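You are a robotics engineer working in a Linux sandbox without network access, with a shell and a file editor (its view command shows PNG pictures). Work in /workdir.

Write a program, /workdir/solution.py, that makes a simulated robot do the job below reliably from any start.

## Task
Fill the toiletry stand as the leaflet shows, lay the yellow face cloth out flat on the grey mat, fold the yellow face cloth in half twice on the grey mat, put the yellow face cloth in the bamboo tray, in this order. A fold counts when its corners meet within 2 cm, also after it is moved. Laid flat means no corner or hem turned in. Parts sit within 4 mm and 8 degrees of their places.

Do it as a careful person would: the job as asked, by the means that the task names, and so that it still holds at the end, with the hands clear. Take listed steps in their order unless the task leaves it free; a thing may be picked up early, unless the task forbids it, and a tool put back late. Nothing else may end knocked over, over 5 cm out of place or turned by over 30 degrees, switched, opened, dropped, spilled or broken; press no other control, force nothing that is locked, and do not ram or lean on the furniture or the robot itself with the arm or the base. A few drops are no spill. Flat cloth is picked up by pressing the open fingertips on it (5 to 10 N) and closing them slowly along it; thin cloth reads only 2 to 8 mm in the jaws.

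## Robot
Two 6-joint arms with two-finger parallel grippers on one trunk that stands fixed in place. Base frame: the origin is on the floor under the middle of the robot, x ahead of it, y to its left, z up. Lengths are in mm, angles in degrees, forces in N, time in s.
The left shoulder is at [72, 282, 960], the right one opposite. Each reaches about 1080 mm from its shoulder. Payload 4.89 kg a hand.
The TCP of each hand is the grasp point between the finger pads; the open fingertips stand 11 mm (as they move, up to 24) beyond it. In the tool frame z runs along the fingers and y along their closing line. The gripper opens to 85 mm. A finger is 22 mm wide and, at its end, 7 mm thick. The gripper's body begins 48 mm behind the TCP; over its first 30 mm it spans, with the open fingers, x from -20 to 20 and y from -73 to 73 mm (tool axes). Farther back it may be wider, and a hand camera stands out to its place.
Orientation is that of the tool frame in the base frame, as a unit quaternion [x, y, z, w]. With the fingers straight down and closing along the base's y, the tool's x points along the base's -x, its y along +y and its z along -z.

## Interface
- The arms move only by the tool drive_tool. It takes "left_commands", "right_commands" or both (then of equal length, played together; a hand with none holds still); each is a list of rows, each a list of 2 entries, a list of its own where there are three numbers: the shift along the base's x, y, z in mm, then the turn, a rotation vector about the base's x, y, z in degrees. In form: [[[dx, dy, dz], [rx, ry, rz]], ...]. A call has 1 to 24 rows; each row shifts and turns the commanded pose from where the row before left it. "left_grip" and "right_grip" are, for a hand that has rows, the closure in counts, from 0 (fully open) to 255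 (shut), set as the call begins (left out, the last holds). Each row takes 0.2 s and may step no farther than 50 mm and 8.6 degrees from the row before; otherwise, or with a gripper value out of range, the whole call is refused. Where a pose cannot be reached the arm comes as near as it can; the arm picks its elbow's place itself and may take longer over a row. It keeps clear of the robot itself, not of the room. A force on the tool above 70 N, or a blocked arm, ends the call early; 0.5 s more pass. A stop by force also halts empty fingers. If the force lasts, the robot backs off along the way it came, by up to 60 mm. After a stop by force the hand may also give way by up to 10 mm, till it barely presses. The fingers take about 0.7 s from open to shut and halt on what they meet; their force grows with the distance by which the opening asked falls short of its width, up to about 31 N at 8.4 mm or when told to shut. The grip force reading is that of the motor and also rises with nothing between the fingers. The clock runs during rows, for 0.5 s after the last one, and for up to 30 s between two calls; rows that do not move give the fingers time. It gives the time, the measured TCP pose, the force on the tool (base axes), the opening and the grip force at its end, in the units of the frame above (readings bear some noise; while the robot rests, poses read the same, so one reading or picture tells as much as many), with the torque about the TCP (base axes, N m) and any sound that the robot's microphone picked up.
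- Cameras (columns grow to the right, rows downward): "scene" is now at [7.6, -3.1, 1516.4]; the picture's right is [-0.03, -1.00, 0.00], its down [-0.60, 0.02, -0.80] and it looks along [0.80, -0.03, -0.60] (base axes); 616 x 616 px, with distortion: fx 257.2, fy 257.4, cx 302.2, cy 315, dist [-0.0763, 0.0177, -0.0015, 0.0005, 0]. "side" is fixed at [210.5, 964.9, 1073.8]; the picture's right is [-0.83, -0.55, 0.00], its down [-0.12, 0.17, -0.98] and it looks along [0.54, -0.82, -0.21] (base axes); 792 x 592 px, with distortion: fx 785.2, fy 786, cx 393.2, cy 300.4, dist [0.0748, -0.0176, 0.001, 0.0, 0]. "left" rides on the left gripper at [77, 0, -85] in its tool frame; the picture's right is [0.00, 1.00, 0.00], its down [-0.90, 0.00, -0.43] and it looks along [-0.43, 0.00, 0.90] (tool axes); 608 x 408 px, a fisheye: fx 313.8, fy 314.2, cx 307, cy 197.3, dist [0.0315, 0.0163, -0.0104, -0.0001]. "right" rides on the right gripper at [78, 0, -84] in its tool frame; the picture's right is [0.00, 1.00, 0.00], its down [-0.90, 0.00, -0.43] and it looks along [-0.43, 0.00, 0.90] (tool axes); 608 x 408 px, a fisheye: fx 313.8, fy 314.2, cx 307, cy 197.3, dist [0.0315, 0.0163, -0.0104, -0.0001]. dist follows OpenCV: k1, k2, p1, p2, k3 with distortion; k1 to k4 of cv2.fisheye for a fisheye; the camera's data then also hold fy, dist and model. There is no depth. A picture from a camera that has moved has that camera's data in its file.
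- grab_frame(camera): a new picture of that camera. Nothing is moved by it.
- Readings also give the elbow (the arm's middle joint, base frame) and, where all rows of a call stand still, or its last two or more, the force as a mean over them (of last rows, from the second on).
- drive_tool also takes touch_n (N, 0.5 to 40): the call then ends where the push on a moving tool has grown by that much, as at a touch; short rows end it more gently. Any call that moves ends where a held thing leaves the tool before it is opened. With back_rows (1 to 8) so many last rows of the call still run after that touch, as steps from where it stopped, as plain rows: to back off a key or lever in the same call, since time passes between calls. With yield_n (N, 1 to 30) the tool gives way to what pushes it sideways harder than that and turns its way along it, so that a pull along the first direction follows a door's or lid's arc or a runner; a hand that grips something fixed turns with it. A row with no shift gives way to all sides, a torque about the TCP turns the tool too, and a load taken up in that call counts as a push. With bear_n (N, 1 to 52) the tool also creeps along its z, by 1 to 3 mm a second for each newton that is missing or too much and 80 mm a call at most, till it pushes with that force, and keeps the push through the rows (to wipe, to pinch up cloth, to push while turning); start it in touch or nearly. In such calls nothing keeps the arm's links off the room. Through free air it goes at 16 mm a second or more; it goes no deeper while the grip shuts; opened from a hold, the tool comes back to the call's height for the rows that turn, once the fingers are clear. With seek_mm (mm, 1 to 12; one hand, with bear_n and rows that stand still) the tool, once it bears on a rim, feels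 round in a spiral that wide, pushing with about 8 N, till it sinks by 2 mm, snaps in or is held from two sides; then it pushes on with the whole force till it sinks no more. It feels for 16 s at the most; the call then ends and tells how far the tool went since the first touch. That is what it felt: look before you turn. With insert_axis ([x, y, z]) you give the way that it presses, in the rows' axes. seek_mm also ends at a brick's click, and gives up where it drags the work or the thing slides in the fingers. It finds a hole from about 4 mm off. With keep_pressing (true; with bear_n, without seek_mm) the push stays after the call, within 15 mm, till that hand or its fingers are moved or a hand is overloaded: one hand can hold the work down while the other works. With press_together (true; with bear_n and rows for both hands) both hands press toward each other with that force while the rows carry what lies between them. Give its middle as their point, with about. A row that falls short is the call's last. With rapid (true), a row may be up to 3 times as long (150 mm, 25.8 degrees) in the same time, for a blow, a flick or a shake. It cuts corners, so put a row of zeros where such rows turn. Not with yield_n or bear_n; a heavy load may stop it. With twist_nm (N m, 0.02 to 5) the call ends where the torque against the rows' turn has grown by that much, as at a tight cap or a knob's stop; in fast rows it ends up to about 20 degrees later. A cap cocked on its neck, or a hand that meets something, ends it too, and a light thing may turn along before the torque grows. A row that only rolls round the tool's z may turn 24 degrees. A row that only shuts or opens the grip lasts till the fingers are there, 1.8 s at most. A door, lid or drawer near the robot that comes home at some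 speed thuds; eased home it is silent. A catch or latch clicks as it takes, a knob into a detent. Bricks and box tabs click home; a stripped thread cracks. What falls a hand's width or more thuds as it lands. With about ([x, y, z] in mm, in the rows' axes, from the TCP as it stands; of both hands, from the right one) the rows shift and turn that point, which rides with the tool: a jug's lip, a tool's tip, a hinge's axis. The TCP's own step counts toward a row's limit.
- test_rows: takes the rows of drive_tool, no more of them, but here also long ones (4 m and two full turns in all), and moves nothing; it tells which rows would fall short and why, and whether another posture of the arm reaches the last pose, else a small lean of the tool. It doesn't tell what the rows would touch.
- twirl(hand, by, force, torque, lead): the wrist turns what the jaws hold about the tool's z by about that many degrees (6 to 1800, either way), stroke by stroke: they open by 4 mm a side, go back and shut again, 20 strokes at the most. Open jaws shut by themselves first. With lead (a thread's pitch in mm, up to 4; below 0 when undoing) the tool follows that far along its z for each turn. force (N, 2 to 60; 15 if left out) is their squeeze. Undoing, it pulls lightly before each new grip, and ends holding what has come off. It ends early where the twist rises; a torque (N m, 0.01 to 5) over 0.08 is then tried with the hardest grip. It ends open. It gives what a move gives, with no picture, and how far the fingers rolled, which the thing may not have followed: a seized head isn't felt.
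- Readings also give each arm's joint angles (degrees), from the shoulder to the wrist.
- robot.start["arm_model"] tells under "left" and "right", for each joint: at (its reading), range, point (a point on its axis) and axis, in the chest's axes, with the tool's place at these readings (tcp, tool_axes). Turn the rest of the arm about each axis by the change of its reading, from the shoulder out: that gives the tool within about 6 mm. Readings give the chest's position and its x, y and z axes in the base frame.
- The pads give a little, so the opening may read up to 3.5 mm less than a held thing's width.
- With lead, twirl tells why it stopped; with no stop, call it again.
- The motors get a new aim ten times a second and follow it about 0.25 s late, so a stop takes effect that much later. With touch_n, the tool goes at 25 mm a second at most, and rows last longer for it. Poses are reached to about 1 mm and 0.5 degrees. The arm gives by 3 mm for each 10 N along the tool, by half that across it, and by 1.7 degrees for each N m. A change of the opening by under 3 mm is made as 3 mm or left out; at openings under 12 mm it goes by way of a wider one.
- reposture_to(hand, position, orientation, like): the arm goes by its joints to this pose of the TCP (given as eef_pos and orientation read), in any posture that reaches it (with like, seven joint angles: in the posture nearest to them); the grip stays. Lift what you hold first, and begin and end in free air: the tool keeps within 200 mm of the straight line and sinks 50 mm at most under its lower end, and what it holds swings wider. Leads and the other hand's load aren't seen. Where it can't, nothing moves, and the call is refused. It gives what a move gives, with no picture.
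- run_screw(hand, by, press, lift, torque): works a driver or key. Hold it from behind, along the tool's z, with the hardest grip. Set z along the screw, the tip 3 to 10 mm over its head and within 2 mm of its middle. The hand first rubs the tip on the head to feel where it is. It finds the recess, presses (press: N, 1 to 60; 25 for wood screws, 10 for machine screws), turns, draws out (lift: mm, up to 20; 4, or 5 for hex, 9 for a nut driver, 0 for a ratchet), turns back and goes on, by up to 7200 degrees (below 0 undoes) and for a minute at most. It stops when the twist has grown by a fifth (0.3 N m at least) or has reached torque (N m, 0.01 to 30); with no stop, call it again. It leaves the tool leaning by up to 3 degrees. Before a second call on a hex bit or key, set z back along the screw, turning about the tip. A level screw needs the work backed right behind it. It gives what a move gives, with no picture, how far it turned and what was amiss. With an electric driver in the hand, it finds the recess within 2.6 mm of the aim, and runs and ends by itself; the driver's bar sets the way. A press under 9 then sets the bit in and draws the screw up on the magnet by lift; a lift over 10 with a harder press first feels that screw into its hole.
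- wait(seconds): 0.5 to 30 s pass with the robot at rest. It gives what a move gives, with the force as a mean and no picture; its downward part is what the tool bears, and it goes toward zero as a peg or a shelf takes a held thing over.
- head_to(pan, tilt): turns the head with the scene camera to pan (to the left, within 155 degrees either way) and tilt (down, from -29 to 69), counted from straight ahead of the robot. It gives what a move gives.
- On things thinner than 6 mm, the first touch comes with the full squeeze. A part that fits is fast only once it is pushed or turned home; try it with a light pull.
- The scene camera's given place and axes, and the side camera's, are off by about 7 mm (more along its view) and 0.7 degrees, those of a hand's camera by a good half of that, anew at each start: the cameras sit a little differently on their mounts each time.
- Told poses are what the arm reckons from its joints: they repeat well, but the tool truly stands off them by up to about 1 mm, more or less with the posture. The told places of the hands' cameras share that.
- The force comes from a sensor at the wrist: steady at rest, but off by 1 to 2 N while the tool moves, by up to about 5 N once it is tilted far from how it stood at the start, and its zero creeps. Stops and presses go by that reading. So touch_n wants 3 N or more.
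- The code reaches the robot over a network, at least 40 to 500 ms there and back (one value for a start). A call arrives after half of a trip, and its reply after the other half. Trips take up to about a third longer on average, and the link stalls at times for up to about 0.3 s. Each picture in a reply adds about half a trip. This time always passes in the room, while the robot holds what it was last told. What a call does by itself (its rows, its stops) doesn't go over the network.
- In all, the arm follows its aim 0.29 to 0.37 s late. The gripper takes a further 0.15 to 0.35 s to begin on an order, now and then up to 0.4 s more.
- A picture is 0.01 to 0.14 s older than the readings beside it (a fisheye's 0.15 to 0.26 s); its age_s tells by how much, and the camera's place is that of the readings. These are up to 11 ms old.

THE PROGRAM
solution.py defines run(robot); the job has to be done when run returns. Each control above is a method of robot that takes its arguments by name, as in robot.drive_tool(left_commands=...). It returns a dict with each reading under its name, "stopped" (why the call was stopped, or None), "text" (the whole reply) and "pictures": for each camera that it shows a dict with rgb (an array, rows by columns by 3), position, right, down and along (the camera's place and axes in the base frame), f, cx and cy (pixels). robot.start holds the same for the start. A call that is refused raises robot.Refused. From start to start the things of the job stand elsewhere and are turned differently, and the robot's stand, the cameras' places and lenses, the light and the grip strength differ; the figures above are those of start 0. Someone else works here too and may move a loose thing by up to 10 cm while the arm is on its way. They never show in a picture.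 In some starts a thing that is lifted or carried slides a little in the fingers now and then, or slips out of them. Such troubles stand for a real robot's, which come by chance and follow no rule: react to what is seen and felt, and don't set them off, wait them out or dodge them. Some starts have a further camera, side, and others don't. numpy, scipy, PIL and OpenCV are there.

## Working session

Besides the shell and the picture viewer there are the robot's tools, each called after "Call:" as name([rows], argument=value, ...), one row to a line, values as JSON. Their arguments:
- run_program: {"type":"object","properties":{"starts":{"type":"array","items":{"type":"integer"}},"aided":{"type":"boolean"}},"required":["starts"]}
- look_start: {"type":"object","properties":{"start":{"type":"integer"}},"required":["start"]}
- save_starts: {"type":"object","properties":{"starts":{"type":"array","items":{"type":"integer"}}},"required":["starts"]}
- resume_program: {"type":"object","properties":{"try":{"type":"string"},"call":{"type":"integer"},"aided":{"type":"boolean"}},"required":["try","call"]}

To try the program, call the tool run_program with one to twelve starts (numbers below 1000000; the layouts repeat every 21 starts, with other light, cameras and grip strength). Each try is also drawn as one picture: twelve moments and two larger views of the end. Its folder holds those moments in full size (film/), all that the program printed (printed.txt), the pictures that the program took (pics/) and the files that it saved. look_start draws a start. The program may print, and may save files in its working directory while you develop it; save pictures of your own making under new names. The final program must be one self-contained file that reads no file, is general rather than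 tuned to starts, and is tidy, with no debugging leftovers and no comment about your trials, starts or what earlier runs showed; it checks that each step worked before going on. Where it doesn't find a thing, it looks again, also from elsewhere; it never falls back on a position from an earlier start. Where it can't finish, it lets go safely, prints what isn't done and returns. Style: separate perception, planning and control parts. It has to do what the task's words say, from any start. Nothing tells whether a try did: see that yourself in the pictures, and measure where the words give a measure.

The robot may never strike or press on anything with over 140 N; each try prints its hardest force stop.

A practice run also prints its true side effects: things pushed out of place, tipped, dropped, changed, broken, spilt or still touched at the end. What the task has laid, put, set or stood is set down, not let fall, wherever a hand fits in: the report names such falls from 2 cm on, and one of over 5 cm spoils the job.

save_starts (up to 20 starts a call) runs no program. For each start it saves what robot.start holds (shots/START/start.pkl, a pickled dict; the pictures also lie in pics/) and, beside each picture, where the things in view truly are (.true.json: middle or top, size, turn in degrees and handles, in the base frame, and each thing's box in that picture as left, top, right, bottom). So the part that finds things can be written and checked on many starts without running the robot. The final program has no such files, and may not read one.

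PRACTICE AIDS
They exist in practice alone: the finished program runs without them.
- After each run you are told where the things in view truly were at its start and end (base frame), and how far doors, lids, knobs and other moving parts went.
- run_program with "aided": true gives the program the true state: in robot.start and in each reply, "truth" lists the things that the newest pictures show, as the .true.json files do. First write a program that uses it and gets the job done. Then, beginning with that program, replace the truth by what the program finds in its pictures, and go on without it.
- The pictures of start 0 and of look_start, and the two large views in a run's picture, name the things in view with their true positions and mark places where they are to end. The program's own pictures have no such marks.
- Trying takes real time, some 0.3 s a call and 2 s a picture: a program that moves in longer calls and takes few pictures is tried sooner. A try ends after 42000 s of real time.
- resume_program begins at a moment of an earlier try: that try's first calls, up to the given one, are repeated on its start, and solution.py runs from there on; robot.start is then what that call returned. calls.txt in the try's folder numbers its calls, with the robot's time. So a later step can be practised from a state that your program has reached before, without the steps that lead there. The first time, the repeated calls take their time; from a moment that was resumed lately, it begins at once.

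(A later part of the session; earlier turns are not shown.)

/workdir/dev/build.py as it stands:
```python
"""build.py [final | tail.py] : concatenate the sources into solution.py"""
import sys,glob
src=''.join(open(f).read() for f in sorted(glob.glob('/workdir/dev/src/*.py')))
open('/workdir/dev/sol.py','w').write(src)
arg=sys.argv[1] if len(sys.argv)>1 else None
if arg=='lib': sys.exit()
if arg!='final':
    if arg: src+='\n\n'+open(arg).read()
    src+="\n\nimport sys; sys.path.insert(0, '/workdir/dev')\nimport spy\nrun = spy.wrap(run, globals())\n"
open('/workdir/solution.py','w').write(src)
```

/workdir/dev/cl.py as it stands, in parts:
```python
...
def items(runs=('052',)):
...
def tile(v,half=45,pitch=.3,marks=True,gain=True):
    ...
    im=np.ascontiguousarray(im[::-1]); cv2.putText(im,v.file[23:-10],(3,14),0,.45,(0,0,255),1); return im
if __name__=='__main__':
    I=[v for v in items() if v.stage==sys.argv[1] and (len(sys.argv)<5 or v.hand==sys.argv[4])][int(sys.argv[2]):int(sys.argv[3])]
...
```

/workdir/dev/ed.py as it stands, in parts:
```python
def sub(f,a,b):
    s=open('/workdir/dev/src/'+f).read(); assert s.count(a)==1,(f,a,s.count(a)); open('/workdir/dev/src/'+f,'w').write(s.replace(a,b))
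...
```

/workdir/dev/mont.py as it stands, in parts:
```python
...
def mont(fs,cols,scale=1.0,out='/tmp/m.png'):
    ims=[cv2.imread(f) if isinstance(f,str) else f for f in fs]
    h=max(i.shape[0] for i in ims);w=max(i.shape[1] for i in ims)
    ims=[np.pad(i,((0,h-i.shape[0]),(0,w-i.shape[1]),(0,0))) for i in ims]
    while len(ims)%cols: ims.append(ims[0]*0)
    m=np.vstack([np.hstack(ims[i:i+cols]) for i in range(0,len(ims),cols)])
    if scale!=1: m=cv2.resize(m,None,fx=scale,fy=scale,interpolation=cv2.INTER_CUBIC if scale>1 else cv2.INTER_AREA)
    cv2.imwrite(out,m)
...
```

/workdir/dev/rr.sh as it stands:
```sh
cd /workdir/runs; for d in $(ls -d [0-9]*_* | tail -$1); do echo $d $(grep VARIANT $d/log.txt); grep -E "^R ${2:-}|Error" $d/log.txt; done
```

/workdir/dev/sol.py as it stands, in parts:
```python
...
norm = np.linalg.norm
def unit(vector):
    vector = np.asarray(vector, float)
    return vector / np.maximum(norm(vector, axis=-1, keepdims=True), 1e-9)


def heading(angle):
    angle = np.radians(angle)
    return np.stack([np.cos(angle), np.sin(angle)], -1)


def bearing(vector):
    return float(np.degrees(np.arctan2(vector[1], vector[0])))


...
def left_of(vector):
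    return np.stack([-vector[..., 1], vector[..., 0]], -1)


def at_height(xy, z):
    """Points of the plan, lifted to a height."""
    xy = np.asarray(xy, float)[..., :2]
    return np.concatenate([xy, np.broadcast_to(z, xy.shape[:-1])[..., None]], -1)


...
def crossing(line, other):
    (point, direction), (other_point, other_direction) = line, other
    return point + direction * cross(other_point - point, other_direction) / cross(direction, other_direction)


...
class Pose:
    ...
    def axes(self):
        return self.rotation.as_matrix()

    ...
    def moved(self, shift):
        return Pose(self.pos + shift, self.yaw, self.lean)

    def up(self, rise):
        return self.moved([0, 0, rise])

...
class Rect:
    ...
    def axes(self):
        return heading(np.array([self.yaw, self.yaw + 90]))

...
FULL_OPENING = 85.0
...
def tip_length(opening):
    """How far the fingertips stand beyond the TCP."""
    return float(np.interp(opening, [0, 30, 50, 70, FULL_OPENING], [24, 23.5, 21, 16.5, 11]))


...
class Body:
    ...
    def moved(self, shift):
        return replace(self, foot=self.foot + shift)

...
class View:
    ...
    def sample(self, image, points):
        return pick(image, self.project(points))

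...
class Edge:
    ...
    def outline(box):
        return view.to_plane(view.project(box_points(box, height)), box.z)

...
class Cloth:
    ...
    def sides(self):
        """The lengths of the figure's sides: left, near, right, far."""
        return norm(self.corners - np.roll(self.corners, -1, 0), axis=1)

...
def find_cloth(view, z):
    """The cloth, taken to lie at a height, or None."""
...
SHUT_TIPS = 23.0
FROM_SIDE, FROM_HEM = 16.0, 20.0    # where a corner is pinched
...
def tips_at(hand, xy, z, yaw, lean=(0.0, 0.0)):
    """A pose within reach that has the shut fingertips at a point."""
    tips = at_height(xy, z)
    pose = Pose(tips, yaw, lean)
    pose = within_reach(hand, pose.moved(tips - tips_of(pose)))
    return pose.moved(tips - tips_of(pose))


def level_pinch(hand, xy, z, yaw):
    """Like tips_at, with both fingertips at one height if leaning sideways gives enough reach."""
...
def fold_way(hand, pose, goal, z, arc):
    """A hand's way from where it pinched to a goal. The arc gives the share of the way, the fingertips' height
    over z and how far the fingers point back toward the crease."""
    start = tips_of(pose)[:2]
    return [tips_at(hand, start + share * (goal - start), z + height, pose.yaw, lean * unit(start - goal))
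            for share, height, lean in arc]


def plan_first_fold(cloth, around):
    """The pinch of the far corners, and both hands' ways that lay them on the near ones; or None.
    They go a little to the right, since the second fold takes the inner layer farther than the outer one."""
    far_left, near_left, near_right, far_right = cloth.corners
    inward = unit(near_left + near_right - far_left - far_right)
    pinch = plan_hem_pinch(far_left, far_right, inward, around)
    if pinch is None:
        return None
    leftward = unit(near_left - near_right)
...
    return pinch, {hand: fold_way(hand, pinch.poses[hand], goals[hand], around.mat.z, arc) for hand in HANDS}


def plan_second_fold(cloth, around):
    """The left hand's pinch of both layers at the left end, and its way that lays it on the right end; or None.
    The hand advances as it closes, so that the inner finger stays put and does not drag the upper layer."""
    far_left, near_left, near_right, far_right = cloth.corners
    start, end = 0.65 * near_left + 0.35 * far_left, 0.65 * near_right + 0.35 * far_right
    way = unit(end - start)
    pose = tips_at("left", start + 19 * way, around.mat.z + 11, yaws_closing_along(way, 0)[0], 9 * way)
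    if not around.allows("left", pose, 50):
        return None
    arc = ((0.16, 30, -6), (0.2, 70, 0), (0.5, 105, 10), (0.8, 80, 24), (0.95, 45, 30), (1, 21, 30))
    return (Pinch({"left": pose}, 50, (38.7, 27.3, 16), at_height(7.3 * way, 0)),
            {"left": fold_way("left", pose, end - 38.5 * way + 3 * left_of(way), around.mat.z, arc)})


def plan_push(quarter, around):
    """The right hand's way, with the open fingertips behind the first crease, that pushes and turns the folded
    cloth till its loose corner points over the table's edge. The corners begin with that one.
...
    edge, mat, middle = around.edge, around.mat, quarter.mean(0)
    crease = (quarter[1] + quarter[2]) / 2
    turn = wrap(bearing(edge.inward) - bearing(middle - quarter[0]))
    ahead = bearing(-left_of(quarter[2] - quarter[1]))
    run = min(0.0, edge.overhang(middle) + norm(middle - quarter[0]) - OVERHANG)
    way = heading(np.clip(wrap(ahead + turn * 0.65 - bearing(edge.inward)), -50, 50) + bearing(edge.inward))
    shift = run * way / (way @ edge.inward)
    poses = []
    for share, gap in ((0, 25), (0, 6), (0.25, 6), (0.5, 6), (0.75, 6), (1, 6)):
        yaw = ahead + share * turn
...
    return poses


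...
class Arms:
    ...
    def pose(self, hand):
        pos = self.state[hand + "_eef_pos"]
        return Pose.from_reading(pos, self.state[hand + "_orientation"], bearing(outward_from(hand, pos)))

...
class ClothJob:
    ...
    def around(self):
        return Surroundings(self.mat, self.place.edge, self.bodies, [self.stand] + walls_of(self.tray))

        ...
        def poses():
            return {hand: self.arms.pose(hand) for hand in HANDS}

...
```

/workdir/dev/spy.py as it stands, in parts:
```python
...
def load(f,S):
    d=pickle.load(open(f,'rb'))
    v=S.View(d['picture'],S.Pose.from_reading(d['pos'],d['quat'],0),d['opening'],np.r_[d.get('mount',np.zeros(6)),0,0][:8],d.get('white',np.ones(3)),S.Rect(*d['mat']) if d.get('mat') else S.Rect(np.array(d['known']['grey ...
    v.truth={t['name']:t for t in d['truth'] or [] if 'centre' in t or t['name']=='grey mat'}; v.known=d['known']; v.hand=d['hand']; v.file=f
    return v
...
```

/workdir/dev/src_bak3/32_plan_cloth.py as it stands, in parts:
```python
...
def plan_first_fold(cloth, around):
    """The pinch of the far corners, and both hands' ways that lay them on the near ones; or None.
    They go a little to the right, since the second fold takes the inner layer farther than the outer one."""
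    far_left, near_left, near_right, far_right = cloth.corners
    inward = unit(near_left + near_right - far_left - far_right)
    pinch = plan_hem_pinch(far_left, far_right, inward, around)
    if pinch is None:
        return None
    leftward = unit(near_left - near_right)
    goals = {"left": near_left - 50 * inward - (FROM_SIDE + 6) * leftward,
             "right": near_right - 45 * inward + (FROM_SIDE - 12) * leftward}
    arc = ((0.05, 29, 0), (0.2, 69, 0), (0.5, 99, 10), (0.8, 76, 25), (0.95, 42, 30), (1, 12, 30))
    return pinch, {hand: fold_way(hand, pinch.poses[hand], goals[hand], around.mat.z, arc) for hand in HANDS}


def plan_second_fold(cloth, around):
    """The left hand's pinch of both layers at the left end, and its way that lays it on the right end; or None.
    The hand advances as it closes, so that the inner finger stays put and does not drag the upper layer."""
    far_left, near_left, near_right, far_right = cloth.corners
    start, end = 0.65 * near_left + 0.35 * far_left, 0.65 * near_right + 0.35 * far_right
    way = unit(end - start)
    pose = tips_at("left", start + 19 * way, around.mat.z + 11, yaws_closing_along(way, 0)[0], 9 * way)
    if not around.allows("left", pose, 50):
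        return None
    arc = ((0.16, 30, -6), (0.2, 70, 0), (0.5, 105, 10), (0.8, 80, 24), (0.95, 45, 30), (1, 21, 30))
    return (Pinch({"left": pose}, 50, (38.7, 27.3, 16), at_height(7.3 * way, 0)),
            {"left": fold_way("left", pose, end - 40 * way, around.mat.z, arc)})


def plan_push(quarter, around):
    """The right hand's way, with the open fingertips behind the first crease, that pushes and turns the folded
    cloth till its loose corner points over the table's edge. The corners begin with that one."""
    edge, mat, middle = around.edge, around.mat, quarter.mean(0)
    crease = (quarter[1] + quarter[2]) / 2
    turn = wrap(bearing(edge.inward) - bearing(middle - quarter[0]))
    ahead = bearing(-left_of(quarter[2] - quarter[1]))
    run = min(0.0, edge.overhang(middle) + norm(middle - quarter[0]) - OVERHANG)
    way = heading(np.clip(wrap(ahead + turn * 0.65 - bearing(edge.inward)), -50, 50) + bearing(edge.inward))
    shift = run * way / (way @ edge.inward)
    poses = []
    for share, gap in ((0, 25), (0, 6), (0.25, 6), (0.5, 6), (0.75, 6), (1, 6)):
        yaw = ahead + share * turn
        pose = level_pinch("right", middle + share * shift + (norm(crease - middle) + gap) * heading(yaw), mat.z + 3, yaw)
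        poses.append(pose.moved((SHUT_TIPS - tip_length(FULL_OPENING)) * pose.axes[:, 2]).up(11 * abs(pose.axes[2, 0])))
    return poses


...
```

```bash
cd /workdir/dev; bash rr.sh 8 '(led|END)'
```

```text
062_start20 VARIANT {'end': 24, 'gl': 55, 'gr': 60}
R led     [([44, -9, 21], 658), ([47, -10, 20], 661)] [(25, 1), (25, 1)]
R END     [([-7, -14, 16], 658), ([3, -6, 8], 661)] [(353, 0), (277, 0)]
063_start20 VARIANT {'end': 24, 'gl': 62, 'gr': 60}
R led     [([51, -9, 22], 658), ([46, -10, 20], 661)] [(25, 1), (25, 1)]
R END     [([-4, -12, 15], 658), ([3, -5, 8], 661)] [(353, 0), (277, 0)]
064_start20 VARIANT {'end': 24, 'gl': 55, 'gr': 60, 'sh': 3}
R led     [([43, -11, 21], 658), ([47, -12, 20], 661)] [(25, 1), (25, 1)]
R END     [([-12, -17, 15], 658), ([4, -8, 7], 661)] [(353, 0), (277, 0)]
065_start20 VARIANT {'end': 24, 'gl': 60, 'gr': 60, 'sh': -8}
R led     [([49, -1, 21], 658), ([46, -2, 20], 661)] [(25, 1), (25, 1)]
R END     [([2, -3, 16], 658), ([0, 4, 8], 661)] [(353, 0), (278, 0)]
066_start58 VARIANT {'run': '052_start58', 'end': 24, 'gl': 55, 'gr': 60}
R led     [([45, -10, 20], 658), ([50, -10, 20], 659)] [(24, -1), (24, 0)]
R END     [([-2, -13, 15], 658), ([8, -10, 7], 659)] [(352, 0), (276, 0)]
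067_start58 VARIANT {'run': '052_start58', 'end': 24, 'gl': 55, 'gr': 60, 'sh': 3}
R led     [([45, -13, 20], 658), ([50, -13, 20], 659)] [(24, -1), (24, 0)]
R END     [([-3, -17, 15], 658), ([10, -13, 6], 659)] [(353, -1), (277, 0)]
068_start58 VARIANT {'run': '052_start58', 'end': 12, 'gl': 50, 'gr': 45}
R led     [([37, -10, 8], 661), ([36, -10, 7], 659)] [(12, -1), (12, 1)]
R END     [([2, -12, 17], 656), ([4, -9, 9], 655)] [(353, 0), (278, 0)]
069_start58 VARIANT {'run': '052_start58', 'end': 32, 'last': (0.95, 48), 'gl': 55, 'gr': 60}
R led     [([45, -10, 28], 658), ([50, -10, 28], 659)] [(32, 0), (32, 0)]
R END     [([-5, -13, 13], 658), ([6, -10, 6], 659)] [(352, 0), (277, 0)]
```

```bash
cd /workdir/dev; rm -rf src_bak3; cp -r src src_bak3; cat ed.py; python3 - <<'E'
from ed import *
sub('32_plan_cloth.py','''    goals = {"left": near_left - 50 * inward - (FROM_SIDE + 6) * leftward,
             "right": near_right - 45 * inward + (FROM_SIDE - 12) * leftward}
    arc = ((0.05, 29, 0), (0.2, 69, 0), (0.5, 99, 10), (0.8, 76, 25), (0.95, 42, 30), (1, 12, 30))''','''    goals = {"left": near_left - 57 * inward - (FROM_SIDE + 6) * leftward,
             "right": near_right - 60 * inward + (FROM_SIDE - 12) * leftward}
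    arc = ((0.05, 29, 0), (0.2, 69, 0), (0.5, 99, 10), (0.8, 76, 25), (0.95, 44, 30), (1, 26, 30))''')
sub('32_plan_cloth.py','''fold_way("left", pose, end - 40 * way, around.mat.z, arc)''','''fold_way("left", pose, end - 38.5 * way + 3 * left_of(way), around.mat.z, arc)''')
sub('32_plan_cloth.py','''        pose = level_pinch("right", middle + share * shift + (norm(crease - middle) + gap) * heading(yaw), mat.z + 3, yaw)
        poses.append(pose.moved((SHUT_TIPS - tip_length(FULL_OPENING)) * pose.axes[:, 2]).up(11 * abs(pose.axes[2, 0])))
''','''        pose = tips_at("right", middle + share * shift + (norm(crease - middle) + gap) * heading(yaw), mat.z + 7, yaw,
                       22 * heading(yaw))
        poses.append(pose.moved((SHUT_TIPS - tip_length(FULL_OPENING)) * pose.axes[:, 2]))
''')
sub('32_plan_cloth.py','''cloth till its loose corner points over the table's edge. The corners begin with that one."""''','''cloth till its loose corner points over the table's edge. The corners begin with that one.
    The fingers lean over the crease, so that it cannot roll up along them."""''')
E
python3 build.py lib; cat > cs.py <<'E'
import sys,numpy as np,cv2,pickle,os
import sol as S,cl
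from sol import *
def top_edge(view,corner,along,inward,z,thr,dbg=None):
    depth,run,slopes=np.arange(-15,40,.5),np.arange(20.,45.),np.arange(-.24,.25,.04)
    across=depth[:,None,None]+slopes[:,None]*(run-run.mean())
    pts=corner+across[...,None]*inward+run[:,None]*along
    tone=np.log(view.sample(view.lightness,at_height(pts,z))+6)
    steps=np.percentile(tone[4:]-tone[:-4],30,axis=2)
    best=steps.max(1)
    peaks=np.flatnonzero((best>thr)&(best==maximum_filter1d(best,7)))
    i=peaks[-1] if len(peaks) else best.argmax()
    if dbg is not None: dbg.append((depth[2:-2],best))
    return corner+depth[i+2]*inward+run.mean()*along,unit(along+slopes[steps[i].argmax()]*inward)
from scipy.ndimage import maximum_filter1d
def spread(view,corner,inward,z,thr=.02,dbg=None):
    cloth=find_cloth(view,z); sides=heading(bearing(inward)+np.array([-45,45]))
    near=cloth.outline[norm(cloth.outline-corner,axis=1)<50]
    outer=near[(near@heading(bearing(inward)+np.array([-25,0,25])).T).argmin(0)]
    top=crossing(*(top_edge(view,corner,a,b,z,thr,dbg) for a,b in (sides,sides[::-1])))
    P=np.vstack([outer,top]); return norm(P[:,None]-P,axis=2).max(),P
if __name__=='__main__':
  from mont import mont
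  I=cl.items(sys.argv[1].split(',')); thr=float(sys.argv[2]); out={}; tiles=[]
  for v in I:
    d=pickle.load(open(v.file,'rb')); inward=heading(v.hand_pose.yaw); z=v.mat.z+{'half':10,'fold2':18,'tray':20}[v.stage]
    s,P=spread(v,v.origin[:2],inward,z,thr); t=norm(v.c[:,None,:2]-v.c[:,:2],axis=2).max()
    out.setdefault(v.stage+v.hand*(v.stage=='half'),[]).append((t,s,norm(P[-1]-v.c[-1,:2])))
    if abs(s-t)>float(sys.argv[3]):
        im=cl.tile(v); zz=v.c[:,2].mean()
        for p in P:
            q=(p-v.origin[:2]+45)/.3; cv2.drawMarker(im,(int(q[0]),299-int(q[1])),(0,0,255) if p is P[-1] else (255,255,0),cv2.MARKER_CROSS,9)
        cv2.putText(im,'true %.0f seen %.0f'%(t,s),(3,290),0,.5,(0,0,255),1); tiles.append(im)
  for k,a in out.items():
    a=np.array(a); print(k,len(a),'err med %.1f mad %.1f'%(np.median(a[:,1]-a[:,0]),1.48*np.median(np.abs(a[:,1]-a[:,0]-np.median(a[:,1]-a[:,0])))),'top err med %.1f'%np.median(a[:,2]),' '.join('%.0f/%.0f'%(t,s) for t,s,_ in sorted(a.tolist())))
  if tiles: mont(tiles[:24],6,1.0)
E
python3 cs.py 052 0.02 4.5
```

```text
def sub(f,a,b):
    s=open('/workdir/dev/src/'+f).read(); assert s.count(a)==1,(f,a,s.count(a)); open('/workdir/dev/src/'+f,'w').write(s.replace(a,b))
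def cut(f,a,b,new):
    s=open('/workdir/dev/src/'+f).read(); i=s.index(a); j=s.index(b,i) if b else len(s); open('/workdir/dev/src/'+f,'w').write(s[:i]+new+s[j:])
halfleft 41 err med 59.7 mad 8.9 top err med 36.9 6/74 7/77 7/76 8/71 8/76 9/74 9/74 9/71 9/68 10/62 10/74 10/51 11/69 11/78 11/75 11/74 11/72 12/76 12/66 12/70 13/75 13/67 14/82 15/75 15/75 15/88 15/88 16/72 18/72 18/70 18/72 19/72 19/79 20/76 21/69 22/68 23/66 24/76 28/81 31/76 44/73
halfright 41 err med 61.7 mad 14.5 top err med 39.1 1/68 3/71 4/50 5/72 5/74 5/75 6/84 6/68 6/46 6/51 6/69 7/84 8/71 8/76 8/72 8/91 8/48 9/80 9/49 9/74 9/72 9/76 9/88 10/50 10/51 10/73 10/52 10/74 11/52 11/70 11/52 11/80 12/71 12/42 13/48 13/72 13/51 14/51 14/49 14/72 17/68
fold2 40 err med 0.0 mad 2.2 top err med 2.3 8/6 8/5 9/9 10/13 10/12 11/7 11/8 11/13 11/14 12/16 12/9 12/12 13/12 13/13 13/14 13/31 13/12 14/15 14/16 14/29 14/7 14/10 14/12 14/14 15/14 15/11 15/16 15/17 16/16 16/18 16/16 17/17 17/18 17/17 17/18 18/17 18/16 21/21 22/22 37/19
tray 33 err med 1.0 mad 2.0 top err med 2.5 11/10 12/13 13/13 13/13 13/16 14/16 14/12 15/15 15/18 15/12 15/14 15/16 16/18 16/18 16/17 16/16 17/12 18/21 18/21 19/22 19/19 19/20 20/18 20/20 20/23 21/21 21/11 21/23 21/23 21/24 21/25 23/25 42/18
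```

```bash
cd /workdir/dev; ls; wc -l src/*; cat build.py; cat cs.py
```

```text
__pycache__
bench.py
build.py
cl.py
cl0.py
crop.py
cs.py
cv.py
draw.py
ed.py
f1.py
f2.py
lg.sh
lib0.py
mont.py
names.py
pu.py
pv.py
queue.txt
res.py
rr.sh
seq.py
sol.py
sp.py
spy.py
src
src_bak1
src_bak2
src_bak3
stages.py
t1.py
t2.py
t3.py
t4.py
t5.py
t6.py
t7.py
t8.py
t9.py
t_cal.py
t_cal2.py
t_cal3.py
t_cloth0.py
t_col.py
t_edge.py
t_parts.py
tail_cloth.py
tail_data.py
tail_drop.py
tail_loop.py
tail_r.py
tail_stand.py
tail_x.py
tail_y.py
tail_z.py
tops.py
tv.py
var.py
  213 src/10_base.py
  105 src/15_things.py
  278 src/20_view.py
  231 src/22_parts.py
  118 src/24_cloth.py
   23 src/26_judge.py
  141 src/30_plan_parts.py
  255 src/32_plan_cloth.py
   94 src/40_control.py
   55 src/50_job.py
  194 src/52_stand.py
  251 src/54_cloth.py
   29 src/60_run.py
 1987 total
"""build.py [final | tail.py] : concatenate the sources into solution.py"""
import sys,glob
src=''.join(open(f).read() for f in sorted(glob.glob('/workdir/dev/src/*.py')))
open('/workdir/dev/sol.py','w').write(src)
arg=sys.argv[1] if len(sys.argv)>1 else None
if arg=='lib': sys.exit()
if arg!='final':
    if arg: src+='\n\n'+open(arg).read()
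    src+="\n\nimport sys; sys.path.insert(0, '/workdir/dev')\nimport spy\nrun = spy.wrap(run, globals())\n"
open('/workdir/solution.py','w').write(src)
import sys,numpy as np,cv2,pickle,os
import sol as S,cl
from sol import *
def top_edge(view,corner,along,inward,z,thr,dbg=None):
    depth,run,slopes=np.arange(-15,40,.5),np.arange(20.,45.),np.arange(-.24,.25,.04)
    across=depth[:,None,None]+slopes[:,None]*(run-run.mean())
    pts=corner+across[...,None]*inward+run[:,None]*along
    tone=np.log(view.sample(view.lightness,at_height(pts,z))+6)
    steps=np.percentile(tone[4:]-tone[:-4],30,axis=2)
    best=steps.max(1)
    peaks=np.flatnonzero((best>thr)&(best==maximum_filter1d(best,7)))
    i=peaks[-1] if len(peaks) else best.argmax()
    if dbg is not None: dbg.append((depth[2:-2],best))
    return corner+depth[i+2]*inward+run.mean()*along,unit(along+slopes[steps[i].argmax()]*inward)
from scipy.ndimage import maximum_filter1d
def spread(view,corner,inward,z,thr=.02,dbg=None):
    cloth=find_cloth(view,z); sides=heading(bearing(inward)+np.array([-45,45]))
    near=cloth.outline[norm(cloth.outline-corner,axis=1)<50]
    outer=near[(near@heading(bearing(inward)+np.array([-25,0,25])).T).argmin(0)]
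    top=crossing(*(top_edge(view,corner,a,b,z,thr,dbg) for a,b in (sides,sides[::-1])))
    P=np.vstack([outer,top]); return norm(P[:,None]-P,axis=2).max(),P
if __name__=='__main__':
  from mont import mont
  I=cl.items(sys.argv[1].split(',')); thr=float(sys.argv[2]); out={}; tiles=[]
  for v in I:
    d=pickle.load(open(v.file,'rb')); inward=heading(v.hand_pose.yaw); z=v.mat.z+{'half':10,'fold2':18,'tray':20}[v.stage]
    s,P=spread(v,v.origin[:2],inward,z,thr); t=norm(v.c[:,None,:2]-v.c[:,:2],axis=2).max()
    out.setdefault(v.stage+v.hand*(v.stage=='half'),[]).append((t,s,norm(P[-1]-v.c[-1,:2])))
    if abs(s-t)>float(sys.argv[3]):
        im=cl.tile(v); zz=v.c[:,2].mean()
        for p in P:
            q=(p-v.origin[:2]+45)/.3; cv2.drawMarker(im,(int(q[0]),299-int(q[1])),(0,0,255) if p is P[-1] else (255,255,0),cv2.MARKER_CROSS,9)
        cv2.putText(im,'true %.0f seen %.0f'%(t,s),(3,290),0,.5,(0,0,255),1); tiles.append(im)
  for k,a in out.items():
    a=np.array(a); print(k,len(a),'err med %.1f mad %.1f'%(np.median(a[:,1]-a[:,0]),1.48*np.median(np.abs(a[:,1]-a[:,0]-np.median(a[:,1]-a[:,0])))),'top err med %.1f'%np.median(a[:,2]),' '.join('%.0f/%.0f'%(t,s) for t,s,_ in sorted(a.tolist())))
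  if tiles: mont(tiles[:24],6,1.0)
```

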